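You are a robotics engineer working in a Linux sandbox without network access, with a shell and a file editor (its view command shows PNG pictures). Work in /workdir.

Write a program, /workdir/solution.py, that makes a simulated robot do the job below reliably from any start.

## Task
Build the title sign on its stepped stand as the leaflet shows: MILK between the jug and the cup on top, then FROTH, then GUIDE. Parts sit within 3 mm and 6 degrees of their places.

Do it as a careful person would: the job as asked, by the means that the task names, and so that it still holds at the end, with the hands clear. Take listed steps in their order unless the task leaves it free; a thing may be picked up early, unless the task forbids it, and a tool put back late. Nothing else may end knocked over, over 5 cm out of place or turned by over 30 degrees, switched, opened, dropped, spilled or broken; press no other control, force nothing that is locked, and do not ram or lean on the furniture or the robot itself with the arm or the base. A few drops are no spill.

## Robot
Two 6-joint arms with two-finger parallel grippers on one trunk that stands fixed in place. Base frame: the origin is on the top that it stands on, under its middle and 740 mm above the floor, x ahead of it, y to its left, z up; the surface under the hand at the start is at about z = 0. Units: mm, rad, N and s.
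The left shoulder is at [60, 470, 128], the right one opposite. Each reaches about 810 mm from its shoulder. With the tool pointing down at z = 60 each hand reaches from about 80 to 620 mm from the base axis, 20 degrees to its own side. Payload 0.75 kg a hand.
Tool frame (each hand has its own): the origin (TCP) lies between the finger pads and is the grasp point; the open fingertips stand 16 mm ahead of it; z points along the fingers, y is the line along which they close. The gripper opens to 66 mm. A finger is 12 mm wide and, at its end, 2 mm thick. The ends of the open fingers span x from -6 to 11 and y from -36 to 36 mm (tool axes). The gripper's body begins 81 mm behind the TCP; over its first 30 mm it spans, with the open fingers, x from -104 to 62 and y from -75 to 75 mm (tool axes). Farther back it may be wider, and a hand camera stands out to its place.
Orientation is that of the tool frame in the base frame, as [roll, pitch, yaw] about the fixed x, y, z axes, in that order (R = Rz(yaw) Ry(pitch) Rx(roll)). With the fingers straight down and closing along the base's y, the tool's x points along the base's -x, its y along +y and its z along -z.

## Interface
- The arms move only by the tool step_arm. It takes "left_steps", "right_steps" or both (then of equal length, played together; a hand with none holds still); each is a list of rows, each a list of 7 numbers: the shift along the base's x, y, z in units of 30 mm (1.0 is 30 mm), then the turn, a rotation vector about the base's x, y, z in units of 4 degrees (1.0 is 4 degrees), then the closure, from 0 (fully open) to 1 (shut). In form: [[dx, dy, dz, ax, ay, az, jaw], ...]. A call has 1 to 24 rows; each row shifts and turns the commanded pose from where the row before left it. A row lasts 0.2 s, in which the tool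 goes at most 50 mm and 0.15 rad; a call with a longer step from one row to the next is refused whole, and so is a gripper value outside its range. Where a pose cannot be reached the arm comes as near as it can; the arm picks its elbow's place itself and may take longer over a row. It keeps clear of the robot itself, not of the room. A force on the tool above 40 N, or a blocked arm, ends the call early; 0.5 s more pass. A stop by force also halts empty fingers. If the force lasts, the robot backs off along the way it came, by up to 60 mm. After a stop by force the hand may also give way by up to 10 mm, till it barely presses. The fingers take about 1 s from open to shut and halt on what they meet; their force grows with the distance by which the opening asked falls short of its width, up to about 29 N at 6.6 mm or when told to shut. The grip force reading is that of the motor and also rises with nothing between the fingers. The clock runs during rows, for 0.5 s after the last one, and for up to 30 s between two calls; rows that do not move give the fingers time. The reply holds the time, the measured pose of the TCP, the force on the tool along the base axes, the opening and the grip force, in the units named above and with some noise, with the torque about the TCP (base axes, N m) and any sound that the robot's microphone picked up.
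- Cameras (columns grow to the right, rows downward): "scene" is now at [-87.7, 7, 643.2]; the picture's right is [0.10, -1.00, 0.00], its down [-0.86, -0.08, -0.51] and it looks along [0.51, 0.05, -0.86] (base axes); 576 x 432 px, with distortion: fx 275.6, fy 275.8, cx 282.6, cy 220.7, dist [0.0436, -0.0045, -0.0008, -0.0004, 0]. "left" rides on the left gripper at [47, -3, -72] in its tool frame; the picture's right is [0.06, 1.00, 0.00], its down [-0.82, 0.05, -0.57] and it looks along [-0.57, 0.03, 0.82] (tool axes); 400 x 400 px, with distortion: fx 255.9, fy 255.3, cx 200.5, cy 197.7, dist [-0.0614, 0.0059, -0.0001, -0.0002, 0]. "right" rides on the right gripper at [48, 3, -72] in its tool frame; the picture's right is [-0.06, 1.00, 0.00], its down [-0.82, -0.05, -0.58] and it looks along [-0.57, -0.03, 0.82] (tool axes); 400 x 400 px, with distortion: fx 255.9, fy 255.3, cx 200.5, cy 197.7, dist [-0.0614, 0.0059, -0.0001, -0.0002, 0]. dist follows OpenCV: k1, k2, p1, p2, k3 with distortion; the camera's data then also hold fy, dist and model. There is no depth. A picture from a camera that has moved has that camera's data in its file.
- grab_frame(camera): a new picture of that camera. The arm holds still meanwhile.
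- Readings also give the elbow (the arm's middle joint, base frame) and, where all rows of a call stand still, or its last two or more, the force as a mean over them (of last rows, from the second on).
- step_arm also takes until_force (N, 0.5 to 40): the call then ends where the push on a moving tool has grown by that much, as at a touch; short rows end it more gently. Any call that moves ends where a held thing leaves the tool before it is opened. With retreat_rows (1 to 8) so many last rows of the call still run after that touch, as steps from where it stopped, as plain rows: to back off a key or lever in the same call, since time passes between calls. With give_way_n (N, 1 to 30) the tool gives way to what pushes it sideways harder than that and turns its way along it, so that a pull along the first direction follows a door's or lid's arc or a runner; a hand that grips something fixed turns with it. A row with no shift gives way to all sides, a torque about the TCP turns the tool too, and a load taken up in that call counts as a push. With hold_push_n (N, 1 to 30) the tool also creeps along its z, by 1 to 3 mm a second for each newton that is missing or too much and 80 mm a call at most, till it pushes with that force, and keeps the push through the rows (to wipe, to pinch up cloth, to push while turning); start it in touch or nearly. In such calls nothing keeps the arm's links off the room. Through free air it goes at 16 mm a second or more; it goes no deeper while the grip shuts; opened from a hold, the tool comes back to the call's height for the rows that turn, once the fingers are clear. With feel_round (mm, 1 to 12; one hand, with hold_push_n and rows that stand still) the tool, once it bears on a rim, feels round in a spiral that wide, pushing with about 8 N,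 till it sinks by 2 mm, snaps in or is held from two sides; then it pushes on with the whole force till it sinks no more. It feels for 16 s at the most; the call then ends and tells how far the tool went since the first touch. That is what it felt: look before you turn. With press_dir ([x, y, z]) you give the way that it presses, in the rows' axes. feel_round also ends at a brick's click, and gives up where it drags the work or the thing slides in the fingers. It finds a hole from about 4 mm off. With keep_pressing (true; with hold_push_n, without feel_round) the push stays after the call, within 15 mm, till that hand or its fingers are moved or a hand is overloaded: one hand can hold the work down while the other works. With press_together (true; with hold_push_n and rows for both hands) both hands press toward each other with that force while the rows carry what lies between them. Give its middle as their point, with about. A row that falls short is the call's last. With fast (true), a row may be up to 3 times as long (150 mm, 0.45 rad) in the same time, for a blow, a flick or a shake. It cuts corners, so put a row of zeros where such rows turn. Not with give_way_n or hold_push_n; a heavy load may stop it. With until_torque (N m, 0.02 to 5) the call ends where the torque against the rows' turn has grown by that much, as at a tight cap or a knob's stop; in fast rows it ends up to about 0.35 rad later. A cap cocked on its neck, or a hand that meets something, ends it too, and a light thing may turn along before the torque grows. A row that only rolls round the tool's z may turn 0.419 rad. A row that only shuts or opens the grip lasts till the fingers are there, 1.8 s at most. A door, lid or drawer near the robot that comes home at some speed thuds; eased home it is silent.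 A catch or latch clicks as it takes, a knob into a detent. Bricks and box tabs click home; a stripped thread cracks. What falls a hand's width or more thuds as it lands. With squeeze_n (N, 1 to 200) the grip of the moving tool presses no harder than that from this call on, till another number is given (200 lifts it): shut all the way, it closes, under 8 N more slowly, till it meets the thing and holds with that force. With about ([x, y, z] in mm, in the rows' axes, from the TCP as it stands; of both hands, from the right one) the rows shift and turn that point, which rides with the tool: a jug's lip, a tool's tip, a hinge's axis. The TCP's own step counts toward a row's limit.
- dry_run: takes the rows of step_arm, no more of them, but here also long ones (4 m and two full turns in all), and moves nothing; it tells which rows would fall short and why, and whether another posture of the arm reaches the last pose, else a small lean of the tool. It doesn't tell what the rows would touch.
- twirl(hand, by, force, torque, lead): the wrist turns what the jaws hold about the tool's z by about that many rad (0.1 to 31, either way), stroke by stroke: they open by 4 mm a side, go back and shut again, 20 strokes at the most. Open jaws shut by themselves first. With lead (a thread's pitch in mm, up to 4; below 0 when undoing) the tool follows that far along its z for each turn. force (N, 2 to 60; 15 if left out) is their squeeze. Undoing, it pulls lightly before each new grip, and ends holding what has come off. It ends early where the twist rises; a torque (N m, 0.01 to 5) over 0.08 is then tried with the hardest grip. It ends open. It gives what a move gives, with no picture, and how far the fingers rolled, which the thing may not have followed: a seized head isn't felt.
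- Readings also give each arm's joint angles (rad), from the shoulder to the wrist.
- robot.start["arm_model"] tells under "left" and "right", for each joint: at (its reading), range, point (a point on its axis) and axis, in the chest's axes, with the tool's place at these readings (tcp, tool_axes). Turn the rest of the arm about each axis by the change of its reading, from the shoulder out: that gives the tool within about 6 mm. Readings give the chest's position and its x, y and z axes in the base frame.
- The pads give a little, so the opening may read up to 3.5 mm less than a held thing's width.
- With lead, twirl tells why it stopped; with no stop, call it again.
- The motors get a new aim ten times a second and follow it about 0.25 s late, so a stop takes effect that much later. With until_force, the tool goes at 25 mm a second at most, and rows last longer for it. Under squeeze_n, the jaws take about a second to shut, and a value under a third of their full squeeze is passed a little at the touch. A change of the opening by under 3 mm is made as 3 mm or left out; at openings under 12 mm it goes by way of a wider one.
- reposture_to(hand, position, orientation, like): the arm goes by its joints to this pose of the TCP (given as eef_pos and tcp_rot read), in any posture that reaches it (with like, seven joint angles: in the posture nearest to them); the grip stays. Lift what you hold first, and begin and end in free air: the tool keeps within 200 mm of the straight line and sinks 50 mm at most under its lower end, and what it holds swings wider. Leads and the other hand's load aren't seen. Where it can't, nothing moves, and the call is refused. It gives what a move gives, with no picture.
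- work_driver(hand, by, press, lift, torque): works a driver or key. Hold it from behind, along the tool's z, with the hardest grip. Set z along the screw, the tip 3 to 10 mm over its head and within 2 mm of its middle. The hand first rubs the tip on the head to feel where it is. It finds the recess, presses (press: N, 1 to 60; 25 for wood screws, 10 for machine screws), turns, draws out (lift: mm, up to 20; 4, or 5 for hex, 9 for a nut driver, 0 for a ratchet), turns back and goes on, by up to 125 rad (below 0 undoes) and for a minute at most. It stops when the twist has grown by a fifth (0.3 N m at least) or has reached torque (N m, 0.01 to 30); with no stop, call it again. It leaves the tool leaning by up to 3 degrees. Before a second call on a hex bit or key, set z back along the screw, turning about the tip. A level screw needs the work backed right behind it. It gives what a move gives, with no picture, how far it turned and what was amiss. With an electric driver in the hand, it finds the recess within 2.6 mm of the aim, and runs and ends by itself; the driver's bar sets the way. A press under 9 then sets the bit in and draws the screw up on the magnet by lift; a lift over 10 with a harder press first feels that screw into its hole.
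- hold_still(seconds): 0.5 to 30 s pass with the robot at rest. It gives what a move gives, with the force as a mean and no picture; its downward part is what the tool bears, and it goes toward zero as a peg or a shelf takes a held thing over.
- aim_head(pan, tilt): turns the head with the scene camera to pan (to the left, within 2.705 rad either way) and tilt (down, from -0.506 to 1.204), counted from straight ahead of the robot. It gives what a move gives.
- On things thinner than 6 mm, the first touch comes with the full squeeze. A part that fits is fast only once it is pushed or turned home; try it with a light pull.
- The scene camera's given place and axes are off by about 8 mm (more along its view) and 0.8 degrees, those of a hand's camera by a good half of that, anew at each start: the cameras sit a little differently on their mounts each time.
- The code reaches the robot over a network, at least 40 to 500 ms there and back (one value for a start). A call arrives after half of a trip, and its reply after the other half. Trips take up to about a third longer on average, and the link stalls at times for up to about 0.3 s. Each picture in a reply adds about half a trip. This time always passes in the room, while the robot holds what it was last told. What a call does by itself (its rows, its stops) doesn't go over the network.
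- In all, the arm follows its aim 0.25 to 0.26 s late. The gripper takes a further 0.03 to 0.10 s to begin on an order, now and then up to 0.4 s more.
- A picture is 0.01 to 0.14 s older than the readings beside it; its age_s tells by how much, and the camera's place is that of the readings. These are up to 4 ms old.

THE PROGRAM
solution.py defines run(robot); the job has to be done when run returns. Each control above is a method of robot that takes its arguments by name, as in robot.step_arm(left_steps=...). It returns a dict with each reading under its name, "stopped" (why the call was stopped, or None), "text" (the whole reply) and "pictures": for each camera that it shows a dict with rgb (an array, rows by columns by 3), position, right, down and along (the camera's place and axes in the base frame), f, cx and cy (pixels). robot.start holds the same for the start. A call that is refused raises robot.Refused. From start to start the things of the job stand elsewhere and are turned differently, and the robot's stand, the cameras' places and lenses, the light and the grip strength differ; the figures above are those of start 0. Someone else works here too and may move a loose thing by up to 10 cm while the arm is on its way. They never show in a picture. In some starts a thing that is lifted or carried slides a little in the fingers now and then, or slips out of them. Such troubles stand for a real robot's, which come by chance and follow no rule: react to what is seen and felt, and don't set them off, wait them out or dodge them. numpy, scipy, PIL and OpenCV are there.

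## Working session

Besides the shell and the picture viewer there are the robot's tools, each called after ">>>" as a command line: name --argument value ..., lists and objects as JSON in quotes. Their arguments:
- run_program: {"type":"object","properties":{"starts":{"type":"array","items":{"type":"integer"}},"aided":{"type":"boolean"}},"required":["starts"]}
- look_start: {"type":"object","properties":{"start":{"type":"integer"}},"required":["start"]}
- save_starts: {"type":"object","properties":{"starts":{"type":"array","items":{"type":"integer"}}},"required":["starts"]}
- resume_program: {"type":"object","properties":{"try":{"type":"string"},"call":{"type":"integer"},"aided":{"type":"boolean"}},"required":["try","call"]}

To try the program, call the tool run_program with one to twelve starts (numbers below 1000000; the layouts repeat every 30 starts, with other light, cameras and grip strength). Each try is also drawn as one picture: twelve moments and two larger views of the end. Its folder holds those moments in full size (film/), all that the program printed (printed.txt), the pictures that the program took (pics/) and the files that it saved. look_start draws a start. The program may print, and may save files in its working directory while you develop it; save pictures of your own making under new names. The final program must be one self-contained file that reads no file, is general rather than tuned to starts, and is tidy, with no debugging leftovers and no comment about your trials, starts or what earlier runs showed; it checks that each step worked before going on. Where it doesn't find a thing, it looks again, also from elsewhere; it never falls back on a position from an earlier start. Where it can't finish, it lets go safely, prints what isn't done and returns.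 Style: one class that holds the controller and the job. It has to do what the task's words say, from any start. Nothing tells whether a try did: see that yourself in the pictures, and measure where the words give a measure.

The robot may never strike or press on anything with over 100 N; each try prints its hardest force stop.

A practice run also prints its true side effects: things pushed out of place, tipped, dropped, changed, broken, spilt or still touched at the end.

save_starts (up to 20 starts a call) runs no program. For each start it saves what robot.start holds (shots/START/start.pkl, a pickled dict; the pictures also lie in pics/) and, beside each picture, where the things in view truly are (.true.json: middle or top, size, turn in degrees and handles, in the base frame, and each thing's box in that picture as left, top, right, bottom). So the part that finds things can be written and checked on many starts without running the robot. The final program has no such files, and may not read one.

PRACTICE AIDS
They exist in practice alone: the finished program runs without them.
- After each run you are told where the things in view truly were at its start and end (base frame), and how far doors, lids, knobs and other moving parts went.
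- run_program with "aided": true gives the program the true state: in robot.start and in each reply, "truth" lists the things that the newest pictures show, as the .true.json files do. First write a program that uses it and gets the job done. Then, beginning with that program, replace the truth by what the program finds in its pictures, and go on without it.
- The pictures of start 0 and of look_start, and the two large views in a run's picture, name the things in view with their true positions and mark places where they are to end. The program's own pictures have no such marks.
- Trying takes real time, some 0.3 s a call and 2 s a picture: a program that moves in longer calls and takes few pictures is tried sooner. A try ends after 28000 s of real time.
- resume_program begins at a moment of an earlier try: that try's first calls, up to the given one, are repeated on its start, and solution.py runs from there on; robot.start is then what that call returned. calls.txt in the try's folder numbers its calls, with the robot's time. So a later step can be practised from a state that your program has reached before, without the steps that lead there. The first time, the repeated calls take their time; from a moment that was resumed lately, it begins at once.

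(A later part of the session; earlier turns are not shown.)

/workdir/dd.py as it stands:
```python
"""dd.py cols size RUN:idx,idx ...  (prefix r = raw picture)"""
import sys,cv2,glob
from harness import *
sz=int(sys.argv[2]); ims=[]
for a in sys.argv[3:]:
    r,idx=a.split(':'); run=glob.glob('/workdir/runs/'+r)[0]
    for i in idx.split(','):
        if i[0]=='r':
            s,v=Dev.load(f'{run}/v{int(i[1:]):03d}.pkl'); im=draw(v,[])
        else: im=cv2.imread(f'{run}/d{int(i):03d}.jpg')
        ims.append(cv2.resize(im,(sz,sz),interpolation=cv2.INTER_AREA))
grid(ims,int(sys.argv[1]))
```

```bash
cd /workdir; for d in runs/030_*; do echo $d; grep "PRINT Setback\|PRINT While\|STOP" $d/log.txt | cut -c1-120 | uniq -c | head -14; done; echo; grep -n "cup\|PRINT" runs/030_start211/log.txt | grep -v "low:" | cut -c1-170 | head -50
```

```text
runs/030_start181
      1 STOP call 83 stopped in row 3 (right hand): the held thing left the tool; the commanded pose is now the measured one
      1 PRINT Setback: the part slipped out of the fingers
runs/030_start185
      1 PRINT Setback: noplan R
runs/030_start191
      1 PRINT Setback: noplan cup
      1 PRINT Setback: the H does not go into its slot
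runs/030_start197
runs/030_start199
      1 PRINT Setback: the rail5 is not where it was
runs/030_start200
runs/030_start201
runs/030_start203
      3 PRINT Setback: the fingers did not close on the L
runs/030_start204
      1 STOP call 489 stopped in row 1 (right hand): the force on the tool passed its limit at 40 N (the readings are from after
      1 PRINT Setback: the arm was stopped: stopped in row 1 (right hand): the force on the tool passed its limit at 40 N (the r
runs/030_start208
      1 PRINT Setback: the H does not go into its slot
runs/030_start209
runs/030_start211
      1 PRINT Setback: the fingers did not close on the cup
      1 PRINT Setback: the cup is not where it was
     10 PRINT Setback: the cup cannot be found
      1 PRINT Setback: the G does not sit right
     10 PRINT Setback: the cup cannot be found

34:     identify jug 54 0.80 (245 -263 11 y104 t0); jug 3 0.41 (245 -264 11 y-69 t0); cup 2 0.40 (245 -263 11 y99 t0);
36:     identify jug 71 0.78 (244 -264 11 y104 t0); cup 15 0.48 (242 -257 32 y-80 t151); cup 14 0.47 (244 -264 11 y104 t0);
41:     identify cup 43 0.76 (511 -280 11 y-103 t0); cup 24 0.60 (512 -274 11 y76 t0); cup 13 0.49 (513 -276 34 y77 t180);
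43:     identify cup 24 0.64 (510 -280 11 y-103 t0); cup 3 0.41 (510 -259 17 y-14 t90); cup -2 0.36 (508 -278 34 y77 t180);
44:     + cup (511 -280 11 y-103 t0)
56:     take cup right (510 -280 11 y-103 t0) w37 cost 47.1 ROUGH
58:     confirm cup 0.70 -> 0.70 own 0.70
61:     confirm cup 0.68 -> 0.68 own 0.68
65:PRINT Setback: the fingers did not close on the cup
69:     take cup right (510 -280 11 y-103 t0) w37 cost 44.4 ROUGH
71:     confirm cup 0.02 -> 0.02 own 0.02
72:PRINT Setback: the cup is not where it was
319:     identify cup -4 0.01 (553 -291 17 y18 t91); cup -5 0.21 (557 -293 6 y90 t90); cup -7 0.13 (525 -302 32 y-160 t151);
321:     identify cup -0 0.37 (233 609 -6 y-143 t14)F; cup -1 0.37 (226 620 -2 y-133 t28)F; cup -1 0.37 (237 607 2 y-124 t30)F;
334:     identify cup -1 0.35 (235 614 -5 y33 t18)F; cup -1 0.37 (234 615 -2 y24 t17)F; cup -1 0.37 (227 607 7 y140 t28)F;
338:PRINT Setback: the cup cannot be found
346:     identify cup -1 0.36 (236 611 -2 y-153 t23)F; cup -1 0.37 (239 612 -4 y-131 t25)F; cup -2 0.36 (228 616 3 y120 t2)F;
361:     identify cup -5 0.34 (237 612 -4 y-111 t22)F; cup -7 0.25 (229 610 0 y141 t10)F; cup -8 0.32 (236 611 11 y41 t0);
365:PRINT Setback: the cup cannot be found
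373:     identify cup 0 0.37 (235 608 -6 y-145 t14)F; cup -1 0.37 (231 616 2 y119 t16)F; cup -1 0.37 (234 607 -4 y-154 t21)F;
381:     identify cup 3 0.42 (229 620 5 y170 t19)F; cup 2 0.40 (233 621 10 y142 t22)F; cup 2 0.39 (213 615 0 y-74 t3)F;
382:     identify cup -2 0.34 (235 615 0 y26 t15)F; cup -3 0.36 (231 610 1 y109 t18)F; cup -4 0.34 (243 619 -0 y124 t38)F;
384:     identify cup -1 0.37 (225 605 -2 y107 t30)F; cup -3 0.35 (226 607 -1 y96 t29)F; cup -3 0.34 (241 609 0 y80 t21)F;
389:     identify cup -2 0.36 (234 609 -0 y102 t24)F; cup -2 0.35 (230 606 2 y126 t28)F; cup -3 0.30 (239 611 -8 y29 t19)F;
395:PRINT Setback: the cup cannot be found
406:     identify cup 2 0.39 (231 617 1 y-56 t19)F; cup -0 0.38 (229 618 -1 y-135 t29)F; cup -2 0.34 (238 610 1 y-156 t12)F;
414:     identify cup 5 0.48 (213 614 1 y-66 t2)F; cup 4 0.43 (228 617 11 y9 t0); cup 4 0.43 (229 620 6 y171 t17)F;
416:     identify cup -1 0.36 (239 618 -0 y158 t23)F; cup -4 0.30 (242 615 -3 y-32 t18)F; cup -5 0.30 (240 615 -1 y-22 t17)F;
417:     identify cup -3 0.30 (237 610 2 y-68 t4)F; cup -4 0.35 (239 610 2 y-71 t18)F; cup -6 0.31 (239 609 -0 y119 t1)F;
419:     identify cup 7 0.46 (225 615 -0 y-112 t31)F; cup 3 0.41 (227 623 -4 y-35 t42)F; cup 3 0.41 (226 617 -1 y73 t19)F;
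420:     identify cup -0 0.38 (222 616 -1 y20 t44)F; cup -3 0.34 (233 604 1 y26 t33)F; cup -4 0.33 (230 602 0 y8 t38)F;
421:     identify cup 2 0.40 (218 628 -8 y-78 t49)F; cup 0 0.38 (220 622 -4 y109 t55)F; cup 0 0.37 (238 619 14 y-79 t54);
429:PRINT Setback: the cup cannot be found
437:     identify cup -2 0.36 (234 606 -3 y-156 t19)F; cup -2 0.34 (238 610 1 y-156 t12)F; cup -2 0.32 (234 613 -0 y-61 t18)F;
449:     identify cup -5 0.31 (236 612 -1 y-92 t17)F; cup -6 0.28 (228 607 -1 y136 t9)F; cup -6 0.29 (243 609 44 y-88 t167)F;
453:PRINT Setback: the cup cannot be found
458:     identify cup 1 0.39 (229 619 -0 y-142 t31)F; cup 0 0.38 (236 610 -0 y-59 t15)F; cup -1 0.37 (229 618 -0 y-134 t29)F;
469:     identify cup 2 0.40 (222 612 5 y132 t19)F; cup 1 0.39 (214 605 1 y-47 t1)F; cup 1 0.37 (210 614 17 y-166 t91);
470:     identify cup 1 0.38 (234 615 1 y37 t13)F; cup -2 0.30 (235 610 -3 y124 t21)F; cup -3 0.36 (231 610 4 y122 t18)F;
472:     identify cup -3 0.32 (237 614 4 y-16 t7)F; cup -5 0.28 (236 610 11 y-81 t0); cup -6 0.26 (231 609 11 y-89 t0);
479:PRINT Setback: the cup cannot be found
487:     identify cup 0 0.38 (242 611 -3 y-119 t34)F; cup -1 0.36 (232 616 1 y119 t17)F; cup -1 0.36 (233 613 1 y-60 t16)F;
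500:PRINT Setback: the cup cannot be found
508:     identify cup 2 0.40 (229 619 -2 y-140 t28)F; cup -1 0.37 (235 608 -6 y-147 t13)F; cup -2 0.35 (238 610 1 y-155 t11)F;
521:     identify cup 15 0.64 (314 568 5 y100 t38)F; cup 13 0.58 (308 542 39 y99 t143)F; cup 13 0.63 (314 566 5 y-80 t35)F;
523:     identify cup 13 0.51 (277 494 21 y-79 t145)F; cup 11 0.51 (289 510 -11 y-81 t31)F; cup 11 0.49 (298 512 -0 y99 t31)F;
529:PRINT Setback: the cup cannot be found
540:     identify cup 1 0.38 (239 611 -2 y-151 t24)F; cup -1 0.35 (231 618 -0 y-60 t19)F; cup -3 0.35 (231 615 0 y115 t3)F;
552:     identify cup 1 0.39 (237 619 6 y150 t33)F; cup -2 0.36 (232 606 2 y139 t28)F; cup -3 0.33 (235 615 -0 y24 t16)F;
558:PRINT Setback: the cup cannot be found
```

```bash
cd /workdir; grep -n -B22 -A8 "STOP" runs/030_start204/log.txt | cut -c1-230
```

```text
345-     press3 [ 2.6 -2.6  3.6] -> [ 1.6 -0.9  4.7  3.6  3.4 -0.2]
346-     press1 [-0. -0. -2.] -> [-0.1 -0.2  1.3  0.2  0.4 -0.2]
347-     press10 [-0.  0. -5.] -> [-0.2 -0.   1.2  0.1  0.6  0.2]
348-  view 102 r insert_piece c346 t607 sc 0.81 [ 0.  -0.1  0.1 -0.  -0.1 -0. ] low:
349-  view 103 r release c350 t612 sc 0.82 [ 0.1  0.1  0.1 -0.   0.   0. ] low:
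350-     misfit O 0.91 [ 0.  0.  0.  0.  0. -0.] False
351-PLAN c475 t612 (1, 1) R right spot (110 -105 6 y-60 t90) cost 65.4 f0 lean 90 at [ 0. -2.  2.] cpu 8.5
352-     take R right (291 -340 6 y3 t90) w34 cost 12.0 
353-  view 104 r take c477 t639 sc 0.82 [ 0.1 -0.3 -0.   0.   0.  -0. ] low:
354-     confirm R 0.82 -> 0.82 own 0.82
355-     settle [-1.2  1.2 -0.8] 1
356-  view 105 r take c479 t641 sc 0.82 [ 0.  -0.2 -0.3  0.1 -0.  -0. ] low:
357-     confirm R 0.79 -> 0.79 own 0.79
358-     settle [-0.4 -0.1 -0.5] 1
359-     settle [ 1.  -0.1  0.5] 1
360-     shut 32.8
361-  view 106 r take c484 t646 sc 0.82 [ 0.  -0.1 -0.1 -0.  -0.  -0. ] low:
362-     held 0.78 [-0.  -0.2  0.2 -0.3 -0.1  0.4]
363-  view 107 r set_down c486 t650 sc 0.76 [-0.2 -0.  -0.   0.1 -0.1  0. ] low:
364-     held 0.74 [ 0.   0.   0.  -0.1 -0.   0. ]
365-     settle [ 0.1 -0.1  0.6] 1
366-     press1 [ 0. -6.  0.] -> [-0.4 -0.2 -0.   0.1  0.3  0. ]
367:STOP call 489 stopped in row 1 (right hand): the force on the tool passed its limit at 40 N (the readings are from after the stop); the commanded pose is now the me
368-     TEXT stops so far: 1, the hardest at 40 N
369-     TEXT stopped in row 1 (right hand): the force on the tool passed its limit at 40 N (the readings are from after the stop); the commanded pose is now the measured one
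370-PRINT Setback: the arm was stopped: stopped in row 1 (right hand): the force on the tool passed its limit at 40 N (the readings are from after the stop); the commanded pose is now the measured one
371-     TEXT stops so far: 1, the hardest at 40 N
372-     TEXT stops so far: 1, the hardest at 40 N
373-  view 108 h head_survey c494 t664 sc 0.77 [-0.3  0.2  0.3  0.   0.   0. ] low:
374-  view 109 h head_survey c496 t666 sc 0.78 [-0.3  0.  -0.1 -0.  -0.   0. ] low:
375-  view 110 h head_survey c498 t669 sc 0.78 [ 0.5 -0.1  0.4 -0.   0.  -0. ] low:
```

```bash
cd /workdir; sed -n 56,74p runs/030_start211/log.txt | cut -c1-150; sed -n 314,338p runs/030_start211/log.txt | cut -c1-110; python dd.py 4 400 030_start211:21,22,23,26,$(grep -n "inspect" runs/030_start211/log.txt | awk -F: '$1>310' | grep view | head -4 | awk '{print $3}' | paste -sd,)
```

```text
     take cup right (510 -280 11 y-103 t0) w37 cost 47.1 ROUGH
  view 21 r take c51 t171 sc 0.79 [-0.4  0.   0.4  0.  -0.  -0. ] low:
     confirm cup 0.70 -> 0.70 own 0.70
     settle [-0.7  0.3 -0.3] 1
  view 22 r take c53 t173 sc 0.78 [-0.1 -0.1  0.4 -0.  -0.  -0.1] low:
     confirm cup 0.68 -> 0.68 own 0.68
     settle [ 0.7 -0.8  0.2] 1
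     settle [-0.6 -0.2  0.3] 1
     shut 0.0
PRINT Setback: the fingers did not close on the cup
  view 23 h head_survey c61 t185 sc 0.81 [-0.1  0.1 -0.1 -0.   0.   0. ] low: cup 0.18/37
  view 24 h head_survey c63 t188 sc 0.81 [-0.5  0.   0.2 -0.   0.  -0. ] low: cup 0.24/39
  view 25 h head_survey c65 t190 sc 0.83 [ 0.3  0.1  0.3  0.  -0.   0. ] low: cup 0.22/48
     take cup right (510 -280 11 y-103 t0) w37 cost 44.4 ROUGH
  view 26 r take c68 t228 sc 0.77 [-0.4  0.4  0.5  0.1  0.1 -0. ] low: cup 0.02/102
     confirm cup 0.02 -> 0.02 own 0.02
PRINT Setback: the cup is not where it was
  view 27 h head_survey c73 t239 sc 0.82 [-0.1  0.1 -0.3  0.   0.   0. ] low:
  view 28 h head_survey c75 t241 sc 0.82 [-0.4 -0.1  0.1 -0.   0.  -0. ] low:
  view 97 h head_survey c319 t629 sc 0.74 [ 0.1  0.2 -0.3 -0.   0.  -0. ] low:
  view 98 h head_survey c321 t631 sc 0.75 [-0.2  0.1 -0.   0.   0.  -0. ] low:
  view 99 h head_survey c323 t634 sc 0.76 [ 0.   0.2  0.1  0.  -0.   0. ] low:
 inspect orange [ 510. -280.   25.] 2.5
  view 100 r inspect c325 t640 sc 0.76 [ 0.1  0.1 -0.5  0.  -0.1 -0.1] low:
     identify cup -4 0.01 (553 -291 17 y18 t91); cup -5 0.21 (557 -293 6 y90 t90); cup -7 0.13 (525 -302 32 y-
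 inspect orange [232. 612.  17.] 2.0
     identify cup -0 0.37 (233 609 -6 y-143 t14)F; cup -1 0.37 (226 620 -2 y-133 t28)F; cup -1 0.37 (237 607 2
  view 102 r find_pieces c331 t670 sc 0.83 [-0.   0.3 -0.3  0.1  0.1 -0. ] low:
  view 103 r find_pieces c333 t672 sc 0.75 [-0.2 -0.  -0.1 -0.   0.  -0. ] low:
  view 104 r find_pieces c335 t677 sc 0.77 [ 0.  -0.1 -0.3  0.  -0.   0. ] low:
  view 105 r find_pieces c337 t682 sc 0.77 [-0.1  0.   0.1  0.  -0.  -0. ] low:
  view 106 r find_pieces c339 t685 sc 0.76 [-0.   0.2 -0.4  0.1 -0.   0. ] low:
  view 108 r find_pieces c345 t702 sc 0.84 [-0.  -0.1 -0.   0.1  0.  -0. ] low:
 inspect orange [284. 533.   8.] 0.5
  view 110 l inspect c352 t723 sc 0.03 [-0. -0.  0.  0.  0.  0.] low:
     identify
 inspect orange [310. 573.   7.] 0.5
     identify
 inspect orange [232. 654.   6.] 0.5
     identify cup -1 0.35 (235 614 -5 y33 t18)F; cup -1 0.37 (234 615 -2 y24 t17)F; cup -1 0.37 (227 607 7 y14
  view 113 h head_survey c359 t742 sc 0.75 [ 0.   0.2 -0.3 -0.  -0.  -0. ] low:
  view 114 h head_survey c361 t744 sc 0.75 [-0.2  0.1 -0.1  0.   0.  -0. ] low:
  view 115 h head_survey c363 t746 sc 0.75 [ 0.1  0.1  0.1  0.  -0.   0. ] low:
PRINT Setback: the cup cannot be found
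```

View /workdir/tmp/a.png

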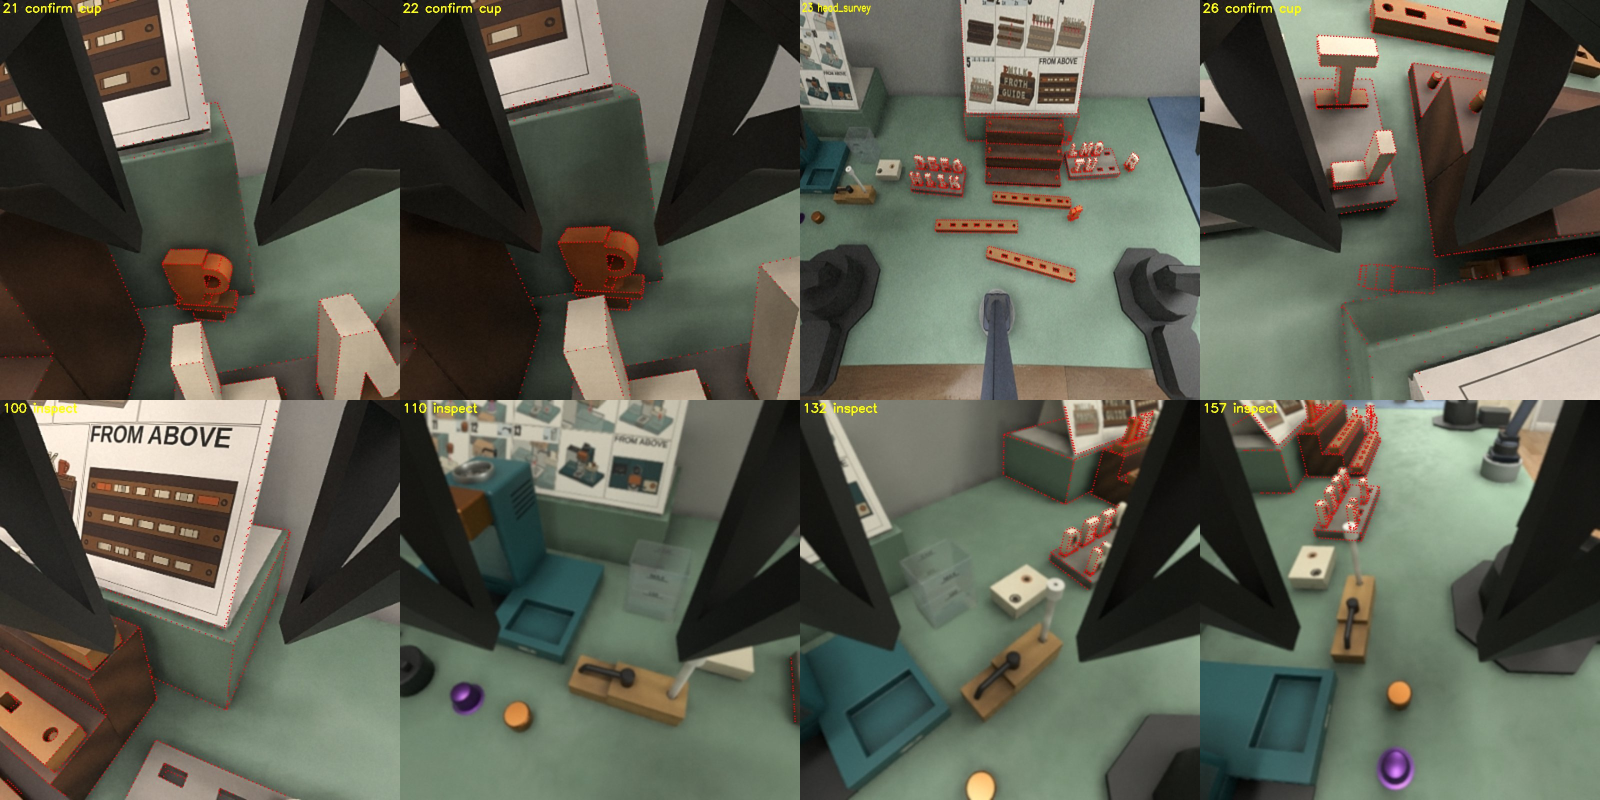

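View /workdir/runs/030_start211/film.png

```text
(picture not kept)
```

```bash
cd /workdir && cat build.sh && wc -l src/*.py && ls && ls runs | tail -15
```

```text
#!/bin/bash
# core.py = the real program; solution.py = core + dev hooks + main ($1)
cd /workdir && cat src/[a-z]_*.py > core.py
if [ -n "$1" ]; then cat core.py devpart.py $1 > solution.py; fi
    96 src/a_geometry.py
   197 src/b_shapes.py
   319 src/c_vision.py
   267 src/d_find.py
   142 src/e_arm.py
   134 src/f_plan.py
   490 src/g_core.py
   227 src/h_survey.py
   145 src/i_plan.py
   217 src/j_handle.py
   123 src/k_job.py
  2357 total
__pycache__
ba.py
build.sh
core.py
dd.py
dev.py
devpart.py
ds.py
ends.py
ev_held.py
exp_insert.py
glyphs.py
harness.py
hj.py
hv.py
kin.py
lib.py
log.txt
main_drop.py
main_full.py
main_hand.py
main_inject.py
main_resume.py
main_survey.py
mk_held.py
pics
runs
sheet.py
shots
solution.py
src
st.py
start0
t1.py
t10.py
t11.py
t12.py
t13.py
t14.py
t15.py
t16.py
t17.py
t18.py
t19.py
t2.py
t20.py
t21.py
t22.py
t23.py
t24.py
t25.py
t26.py
t27.py
t28.py
t29.py
t3.py
t30.py
t31.py
t32.py
t33.py
t34.py
t35.py
t36.py
t37.py
t38.py
t39.py
t4.py
t40.py
t41.py
t42.py
t43.py
t44.py
t45.py
t46.py
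t47.py
t48.py
t49.py
t5.py
t50.py
t51.py
t52.py
t53.py
t54.py
t55.py
t56.py
t57.py
t58.py
t59.py
t6.py
t60.py
t61.py
t62.py
t63.py
t64.py
t65.py
t66.py
t67.py
t68.py
t69.py
t7.py
t70.py
t71.py
t72.py
t8.py
t9.py
tmp
trk.py
vis.py
029_start168
029_start172
029_start176
030_start181
030_start185
030_start191
030_start197
030_start199
030_start200
030_start201
030_start203
030_start204
030_start208
030_start209
030_start211
```

```bash
cd /workdir && cat src/k_job.py
```

```text
    # ------------------------------------------------------------ the job

    @property
    def holder(self):
        return next((arm for arm in self.arms if arm.held), None)

    def spare(self, seat):
        """The parts that could fill a seat; one that lies on the stand has to go first."""
        parts = [part for part in self.all_of(kind_for(seat)) if not among(part, self.placed.values())]
        return [part for part in parts if clearance(apply(part.pose, part.shape.points), [self.stand]) < 3] or parts

    def survey(self):
        self.head_survey()
        for arm in self.arms:
            self.calibrate(arm)
        self.find_pieces()

    def clear_round_stand(self):
        """Moves the loose pieces that the finished rows would hem in."""
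        self.put_aside()
        for part in self.all_of(*GLYPHS):
            if part.parent is None and clearance(middle(part)[None], [self.stand]) < 50:
                self.bring_out(part)

    def fill(self, seat):
        """Brings a part to a seat, by way of the table if the grip has to change."""
        kind = kind_for(seat)
        for _ in range(5):
            if self.holder and (self.holder.unsure or self.holder.held.kind != kind):
                self.put_aside()
            if not self.holder and not self.spare(seat):
                self.find_rails() if seat[1] is None else self.find_pieces()
                if not self.spare(seat):
                    raise Setback('the %s cannot be found' % kind)
            move = self.plan(seat)
            if move is None:
                if self.holder:
                    self.put_aside()
                else:
                    self.bring_out(self.spare(seat)[0])
                continue
            arm, part, grip = move.start.arm, move.start.part, move.start.grip
            attempt = [(seat, arm.name, grip.facing), (seat, arm.name, id(grip.entry))]
            self.failures.update(attempt)
            if not arm.held:
                self.take(arm, part, grip)
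            if move.final:
                view = self.seat_rail(arm, seat, move.goal) if seat[1] is None else self.insert_piece(arm, seat)
                self.placed[seat] = part
                return self.accept(seat, [view])
            self.set_down(arm, move.goal)
            self.failures.subtract(attempt)
        raise Setback('no good grip on the %s' % kind)

    def accept(self, seat, views):
        """Keeps a part as placed only if the views show it in its seat."""
        part = self.placed[seat]
        verdict = self.judge(seat, views)
        if verdict.score < SEEN:
            self.lose(part, middle(part))
            raise Setback('the %s is not to be seen in its place' % part.kind)
        if not verdict.seated:
            del self.placed[seat]
            self.put_on_map(part, verdict.pose, (1, 1, 1), (1, 1, 1), part.parent)
            raise Setback('the %s does not sit right' % part.kind)

    def recover(self):
        """Draws the hands up and looks the table over again."""
        for arm in self.arms:
            self.rise(arm, 0 if arm.parked else 40)
        if self.holder:
            self.head_survey()
            self.holder.pressed = True
            self.look(self.holder)
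        else:
            self.find_rails() if self.mishap else self.head_survey()

    def persist(self, step, *arguments, tries=6):
        """Runs a step, and again after each setback; tells whether it got done."""
        for attempt in range(tries):
            try:
                if attempt:
                    self.recover()
                step(*arguments)
                return True
            except (Setback, self.robot.Refused) as setback:
                print('Setback:', setback)
        return False

    def review(self):
        """Looks at the sign from the front with both hands; a piece that isn't right counts as not placed."""
        self.head_survey()
        views = []
        for arm, x in product(self.arms, (70, 0)):
            views.append(self.look_at(apply(self.stand.pose, (-x * arm.side, 0, 95)), 210,
                                      heading(self.stand.pose) + 90 - 20 * arm.side, 42, [arm]))
        for seat in [seat for seat in self.placed if seat[1] is not None]:
            try:
                self.accept(seat, views)
            except Setback as setback:
                print('Setback:', setback)

    def do_step(self, seats):
        """Fills the seats of one of the leaflet's steps; any that fail are tried again after the others."""
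        for row, slot in seats * 2:
            if (row, slot) not in self.placed and (slot is None or (row, None) in self.placed):
                self.persist(self.fill, (row, slot), tries=5)

    def build(self):
        if self.persist(self.survey):
            self.persist(self.clear_round_stand, tries=3)
            for _ in range(3):
                before = len(self.placed)
                for seats in LEAFLET_STEPS:
                    self.do_step(seats)
                progress = len(self.placed) > before
                self.persist(self.put_aside, tries=3)
                self.persist(self.review, tries=2)
                if len(self.placed) == len(SEATS) or not progress:
                    break
        self.persist(self.park, *self.arms, tries=3)
        undone = [kind_for(seat) for seat in SEATS if seat not in self.placed]
        print('Not in place: ' + ', '.join(undone) if undone else 'The sign is built.')
```

```bash
cd /workdir && cat src/j_handle.py src/i_plan.py
```

```text
    # ------------------------------------------------------------ handling

    def check(self, arm, thing):
        if not self.confirm(self.look(arm), thing):
            raise Setback('the %s is not where it was' % thing.kind)

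    def lose(self, part, place):
        """Takes a part off the map, to be looked for near this place first."""
        self.take_off_map(part)
        self.mishap = True
        place = landing(place + 30 * UP, place * (1, 1, 0), self.things)
        self.hints += [Record(paint=paint, place=place, merit=2.5)
                       for paint, kinds in PAINTED.items() if part.kind in kinds]

    def offset(self, arm, pose):
        """The held part's pose, seen from the given one."""
        return inv(pose) @ self.tool(arm) @ arm.hold

    def draw_back(self, arm, way):
        """Moves the hand out: straight as far as the arm reaches, then up with a lean."""
        poses = [frame(distance * way) @ self.tool(arm) for distance in (15, 30, 45)]
        poses = [pose for pose in poses if self.joints(arm, pose) is not None]
        if poses:
            self.glide(arm, poses)
        self.rise(arm, 45 - 15 * len(poses))

    def take(self, arm, part, grip):
        """Grips a part and lifts it clear."""
        def aim(distance):
            return frame(distance * approach(grip, part.pose)) @ part.pose @ grip.entry

        arm.grip, arm.opening = grip, grip.width + grip.play
        self.travel(arm, aim(45))
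        for distance in (22, 18):
            if not self.confirm(self.look(arm), part):
                self.lose(part, middle(part))
                raise Setback('the %s is not where it was' % part.kind)
            self.settle(arm, aim(distance), 2, tries=2)
        if norm(self.settle(arm, aim(0), 1.2)) > 5:
            raise Setback('the fingers did not get down around the %s' % part.kind)
        self.set_jaws(arm, 0)
        if arm.width < THICK - 4 or abs(arm.width + 0.8 - grip.width) > 2.5 and not grip.rough:
            self.set_jaws(arm, grip.width + grip.play)
            self.loosen(part, 3, 5)
            raise Setback('the fingers did not close on the %s' % part.kind)
        ideal = inv(grip.pose)
        arm.held, arm.hold = part, nudge(ideal, gap(inv(self.tool(arm)) @ part.pose, ideal) * (1, 0, 1, 0, 1, 0))
        if part.parent is not None:
            self.loosen(list(ancestry(part))[-1], 1, 0.5)
        self.take_off_map(part)
        arm.pressed, arm.unsure = False, grip.rough
        self.draw_back(arm, UP)
        self.look(arm)

    def release(self, arm, pose, doubt, parent=None):
        """Lets go of the part at this pose and draws back; returns a view of it."""
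        part, arm.held = arm.held, None
        self.put_on_map(part, pose, *doubt, parent)
        self.set_jaws(arm, min(arm.width + 1 + OPEN_TO_LEAVE, FULL_OPENING))
        self.draw_back(arm, approach(arm.grip, pose))
        self.set_jaws(arm, max(50, arm.opening))
        if arm.unsure:
            self.lose(part, middle(part))
        return self.look(arm)

    def set_down(self, arm, pose):
        """Lowers the held part till it rests on the table, and lets go."""
        def aim(height):
            return shift(z=height) @ pose @ inv(arm.hold)

        def miss():
            return gap(self.tool(arm) @ arm.hold, pose)

        part = arm.held
        self.bad_spots.append(pose[:2, 3])
        self.travel(arm, aim(35))
        self.look(arm)
        self.settle(arm, aim(20 if arm.unsure else 8), 2, arm.hold[:3, 3], 3)
        for height in (10, 3, -4, -10) if arm.unsure else (-6, -10):
            self.glide(arm, [aim(height)], 3, False)
            if miss()[2] > height + 3:
                break
        if miss()[2] > 5 and not arm.unsure:
            arm.unsure = True
            raise Setback('the %s does not come down on the table' % part.kind)
        view = self.release(arm, nudge(pose, miss() * (1, 1, 0, 0, 0, 1)), (2, 2))
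        if not arm.unsure and not self.confirm(view, part):
            self.lose(part, middle(part))
            raise Setback('the %s did not stay as it was put down' % part.kind)
        self.bad_spots.pop()

    def put_aside(self):
        """Frees the hand of what it holds, on a bare spot of the table."""
        arm = self.holder
        if arm is None:
            return
        part, grip = arm.held, self.present_grip()
        # A rail held on its side is let go at a slant from which it falls flat.
        slants = [turn(x=48), turn(x=-48)] if is_rail(part) else [frame(axes=(self.tool(arm) @ arm.hold)[:3, :3])]
        slants = [shift(z=-apply(slant, part.shape.points)[:, 2].min()) @ slant for slant in slants]
        for rests in (rests_of(part), slants):
            spots = self.free_spots(part, rests)[:900]
            costs = [cost + self.resting_cost(arm, grip, part, pose) for cost, pose in spots]
            if min(costs, default=np.inf) < np.inf:
                return self.set_down(arm, spots[np.argmin(costs)][1])
            arm.unsure = True
        raise Setback('no room to put the %s down' % part.kind)

    def bring_out(self, part):
        """Moves a part that is hard to get at, or lies awry, to the open table."""
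        for fine in (False, True):
            choices = product(self.arms, grips_for(part.kind) + rough_grips(part, fine), [part], [part.pose])
            ways = self.ways(self.resting_cost, choices, None)[:40]
            if len(ways) > 15:
                break
        if not ways:
            raise Setback('the %s cannot be reached' % part.kind)
        way = ways[7 * self.failures[part.kind] % len(ways)]
        self.failures[part.kind] += 1
        self.take(way.arm, part, way.grip)
        self.put_aside()

    def come_over(self, arm, aim, support):
        """Brings the held part over its support, looking first from above the whole stand."""
        lowest = apply(aim() @ arm.hold, arm.held.shape.low)[2]
        top = max(apply(thing.pose, thing.shape.high)[2] for thing in self.family(self.stand))
        joints = self.joints(arm, aim())
        high = None if joints is None else self.raised(arm, joints, top + 15 - lowest)
        if high is not None and top > lowest:
            self.travel(arm, self.tool(arm, high))
            self.check(arm, self.stand)
        self.travel(arm, aim())
        self.check(arm, support)

    def insert_piece(self, arm, seat):
        """Dips a corner of the tab into the slot, slides it into the slot's corner and rights it."""
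        rail, facing = self.placed[seat[0], None], arm.grip.facing

        def aim(x, y, height, tip=5):
            return (self.seat_poses(seat)[0] @ shift(facing * x, -y, height + TAB) @ tipped(facing, tip)
                    @ inv(arm.hold))

        def standing_out():
            return self.offset(arm, self.seat_poses(seat)[0])[2, 3]

        self.come_over(arm, lambda: aim(-1.5, -1.5, 22), rail)
        for attempt in range(4):
            self.glide(arm, [aim(-1.5, -1.5, 5)])
            self.check(arm, rail)
            self.settle(arm, aim(-1.5, -1.5, 4), 0.8, apply(arm.hold, (0, 0, -TAB)))
            self.glide(arm, [aim(-1.5, -1.5, -3), aim(2.5, 2.5, -4), aim(2, 2, -8, 3)], 3, False)
            for radius in (2, 4):
                if standing_out() > TAB - 3:
                    self.glide(arm, [aim(x, y, -6, 3) for x, y in circle(radius)], 3, False)
            if standing_out() <= TAB - 3:
                self.glide(arm, [aim(0, 0, -TAB - 2, 0)], 3, False)
                if standing_out() > 1:
                    self.glide(arm, [aim(x, y, -TAB - 5, 0) for x, y in circle(1.5) + [(0, 0)]], 3, False)
                self.absorb(self.snap(arm))
                aside = norm(self.offset(arm, self.seat_poses(seat)[0])[:2, 3])
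                if standing_out() < (5 if attempt else 2.5) and aside < 5:
                    return self.release(arm, self.seat_poses(seat)[0], IN_SLOT, rail)
            self.glide(arm, [shift(z=TAB + 6 - standing_out()) @ self.tool(arm)], 6)
        raise Setback('the %s does not go into its slot' % arm.held.kind)

    def seat_rail(self, arm, seat, goal):
        """Lowers the rail on to its pegs and rubs it round till both holes have dropped over them."""
        stand, way_round = self.stand, turn(z=180 * (goal[:3, 0] @ self.stand.pose[:3, 0] < 0))

        def aim(x, y, height, yaw=0.0, roll=4):
            return (self.seat_poses(seat)[0] @ shift(x, y, height) @ turn(x=roll * (seat[0] > 0), z=yaw)
                    @ way_round @ inv(arm.hold))

        def heights():
            return apply(self.offset(arm, self.seat_poses(seat)[0]), [(-PEG_X, 0, 0), (PEG_X, 0, 0)])[:, 2]

        self.come_over(arm, lambda: aim(0, 0, 36), stand)
        for _ in range(4):
            self.glide(arm, [aim(0, 0, 19)])
            self.check(arm, stand)
            self.settle(arm, aim(0, 0, 18), 0.8, arm.hold[:3, 3])
            self.glide(arm, [aim(0, 0, 5)], 3, False)
            for radius in (1.5, 3, 4.5, 3, 1.5):
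                if heights().mean() < 2.5:
                    break
                depth = heights().mean() - 7
                self.glide(arm, [aim(x, y, depth, 0.4 * (-1) ** i) for i, (x, y) in enumerate(circle(radius))],
                           3, False)
            self.glide(arm, [aim(0, 0, max(heights().mean() - 6, -3), roll=3)], 3, False)
            self.look(arm)
            if heights().max() < 6.5:
                return self.release(arm, self.seat_poses(seat)[0] @ way_round, ON_PEGS, stand)
            self.glide(arm, [shift(z=19 - heights().min()) @ self.tool(arm)], 6)
            self.look(arm)
        raise Setback('the rail does not go over its pegs')

    def judge(self, seat, views):
        """The pose of a placed part that the views support best, its seat being given the benefit."""
        part = self.placed[seat]
        others = [thing for thing in self.things if thing is not part]
        copy, rail = make_thing(part.kind, part.pose), is_rail(part)
        goal = min(self.seat_poses(seat), key=lambda pose: apart(pose, part.pose)[1])

        def support(pose):
            results = [best_fit(view, copy, others, [pose], spread(pose, 1, 0.4 if rail else 2)) for view in views]
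            return Record(pose=pose, evidence=sum(result[0] for result in results if np.isfinite(result[0])),
                          score=max(result[1] for result in results), seated=pose is goal)

        best = support(goal)
        best.evidence += 10 + 0.2 * abs(best.evidence)
        for view, height in product(views, (0, 4, 8, 12)):
            _, score, pose = best_fit(view, copy, others, [shift(z=height) @ goal],
                                      spread(goal, 2, (2, 1, 1) if rail else 3))
            if score > SEEN and norm(gap(pose, goal) / np.repeat((3, 6 * DEG), 3)) > 1:
                best = max(best, support(pose), key=lambda result: result.evidence)
        return best

    # ------------------------------------------------------------ planning

    def seat_poses(self, seat):
        """The poses that a part may have in a seat; a rail may lie either way round."""
        row, slot = seat
        if slot is None:
            return [self.stand.pose @ shift(0, *STEP_SEATS[row]) @ turn(z=yaw) for yaw in (0, 180)]
        rail = self.placed[row, None]
        reversed_ = rail.pose[:3, 0] @ self.stand.pose[:3, 0] < 0
        return [rail.pose @ turn(z=180 * reversed_) @ shift(slot_x(slot, len(ROWS[row])), 0, RAIL_HEIGHT)]

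    def reach_cost(self, arm, *tools):
        """How awkward these tool poses are for the arm; infinite if one is out of reach."""
        cost = 0.0
        for tool in tools:
            joints = self.joints(arm, tool)
            behind_pole = tool[0, 3] < 110 and tool[1, 3] * arm.side < 0
            if joints is None or behind_pole or joints[2] < 0.45 \
                    or min(*joints - JOINT_LOW, *JOINT_HIGH - joints) < 0.05:
                return np.inf
            cramped = 200 - norm((tool[:3, 3] - shoulder(arm.side))[:2])
            cost = max(cost, 25 * max(0, 1 - joints[2]) ** 2 + 8 * max(0, abs(joints[5]) - 2.6)
                       + max(0, cramped) / 6 + 20 * max(0, 0.45 - joints[4]))
        return cost

    def crowding_cost(self, tool, width, play, way, but):
        """How near the hand comes to other things, its fingers shut and open, and on its way in."""
        shut, wide = (apply(tool, hand_points(width + extra)) for extra in (0, play))
        if way[2] < 0.98:
            wide = np.vstack([wide, wide + 20 * way, wide + 45 * way])
        room, clutter = self.space(wide, but)
        room = min(room, wide[:, 2].min())
        if room < -1:
            return np.inf
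        return max(0, 5 - room) ** 2 / 2 + max(0, 1 - self.space(shut, but)[0]) + max(0, -clutter) / 2

    def resting_cost(self, arm, grip, part, pose):
        """The cost of a grip on a part that rests at this pose."""
        tool, way = pose @ (grip.entry if pose is part.pose else grip.pose), approach(grip, pose)
        if tool[2, 2] > -0.3 or way[2] < 0.45:
            return np.inf
        cost = self.reach_cost(arm, tool, shift(z=45) @ tool, frame(45 * way) @ tool)
        if cost < np.inf:
            cost += self.crowding_cost(tool, grip.width, grip.play, way, [part]) + 6 * (1 - way[2])
        if cost < 30 and norm((tool[:3, 3] - shoulder(arm.side))[:2]) < 200:
            rows = self.rows(arm, [self.joints(arm, tool)])
            cost += 40 * ('fall short' in self.robot.dry_run(**{arm.name + '_steps': rows})['text'])
        return cost

    def seating_cost(self, arm, grip, part, pose):
        if not grip.facing:
            return np.inf
        tool, rail = pose @ grip.pose, is_rail(part)
        hover = shift(z=40) @ pose @ tipped(grip.facing, 0 if rail else 5) @ grip.pose
        cost = self.reach_cost(arm, tool, shift(z=40) @ tool, hover)
        if cost < np.inf:
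            cost += self.crowding_cost(tool, grip.width, OPEN_TO_LEAVE, UP, [part] + [self.stand] * rail)
        if rail and pose[2, 3] < STEP_SEATS[0][1] - 10:
            # A leaning hand's back finger would come down on the edge of the next step.
            cost += 5 * max(0, np.arccos(-tool[2, 2].clip(-1, 1)) / DEG - 9)
        return cost

    def free_spots(self, part, rests):
        """Poses in which the part could rest on bare table, with the cost of being hemmed in."""
        others = [thing for thing in self.things + self.obstacles if thing is not part]
        outline, spots = box_points(part.shape.low, part.shape.high, 14), []
        for x, y, yaw, rest in product(range(110, 420, 35), steps(315, 35), range(0, 360, 30), rests):
            pose = level(x, y, 0, yaw) @ rest
            points = apply(pose, outline)
            if not cell_values(self.clutter, points).any():
                room = clearance(points, others)
                if room > 12:
                    tried = sum(norm(spot - (x, y)) < 60 for spot in self.bad_spots)
                    spots.append((max(0, 50 - room) / 10 + np.hypot(x - 220, y) / 200 + 10 * tried, pose))
        return sorted(spots, key=lambda spot: spot[0])

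    def present_grip(self):
        """The grip of the hand that holds something, as it is by now."""
        return Record(**{**vars(self.holder.grip), 'pose': inv(self.holder.hold)})

    def ways(self, cost_of, choices, seat):
        """The feasible ones of the (arm, grip, part, pose) choices, the cheapest first."""
        found = []
        for arm, grip, part, pose in choices:
            cost = grip.cost + cost_of(arm, grip, part, pose)
            cost += 2 * self.failures[seat, arm.name, grip.facing] + 8 * self.failures[seat, arm.name, id(grip.entry)]
            if cost < np.inf:
                found.append(Record(cost=cost, arm=arm, grip=grip, part=part, pose=pose))
        return sorted(found, key=lambda way: way.cost)

    def plan(self, seat):
        """The next move toward filling a seat, if there is one: straight there, or to a spot for a better grip."""
        every, holder, best = grips_for(kind_for(seat)), self.holder, Record(cost=np.inf)
        parts = [holder.held] if holder else self.spare(seat)
        for grips in ([grip for grip in every if grip.cost < UNUSUAL], every):
            if best.cost < 2.5 * REGRIP_COST:
                break
            if holder:
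                starts = [Record(cost=0, arm=holder, grip=self.present_grip(), part=holder.held)]
                grips = grips + [starts[0].grip]
            else:
                starts = self.ways(self.resting_cost, [(arm, grip, part, part.pose) for arm, grip, part
                                                       in product(self.arms, grips, parts)], seat)
            ends = self.ways(self.seating_cost, product(self.arms, grips, parts[:1], self.seat_poses(seat)), seat)
            for start, end in product(starts, ends):
                cost = start.cost + end.cost - end.grip.cost
                if start.arm is end.arm and start.grip is end.grip and cost < best.cost:
                    best = Record(cost=cost, start=start, goal=end.pose, final=True)
            best = self.best_spot(starts, ends, rests_of(parts[0])[:1], best)
        if best.cost > 5 * REGRIP_COST and not is_rail(parts[0]):
            uprighting = [Record(cost=2.5 * REGRIP_COST, arm=arm, grip=grip, part=parts[0])
                          for arm, grip in product(self.arms, every) if stands_up(grip)]
            best = self.best_spot(starts, uprighting, RESTS[1:], best)
        return best if best.cost < np.inf else None

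    def best_spot(self, starts, ends, rests, best):
        """The cheapest move to the table from which one of the ends can follow, if it beats `best`."""
        def varied(ways):
            firsts = {}
            for way in ways:
                if any((rest @ way.grip.pose)[2, 2] < -0.45 for rest in rests):
                    firsts.setdefault((way.arm.name, *way.grip.pose[:3, :3].round(1).flat), way)
            return list(firsts.values())[:8]

        def cheapest(ways, pose, limit):
            found = np.inf, None
            for way in ways:
                if way.cost < min(found[0], limit):
                    cost = way.cost + self.resting_cost(way.arm, way.grip, way.part, pose)
                    found = min(found, (cost, way), key=lambda item: item[0])
            return found

        starts, ends = varied(starts), varied(ends)
        if not starts or not ends or best.cost < REGRIP_COST + starts[0].cost + ends[0].cost:
            return best
        for cost, pose in self.free_spots(starts[0].part, rests)[:1000]:
            allowance = best.cost - REGRIP_COST - cost - 1
            if allowance < starts[0].cost + ends[0].cost:
                break
            first, start = cheapest(starts, pose, allowance - ends[0].cost)
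            second = cheapest(ends, pose, allowance - first)[0] if first < np.inf else np.inf
            if first + second < allowance:
                best = Record(cost=REGRIP_COST + cost + first + second, start=start, goal=pose, final=False)
        return best
```

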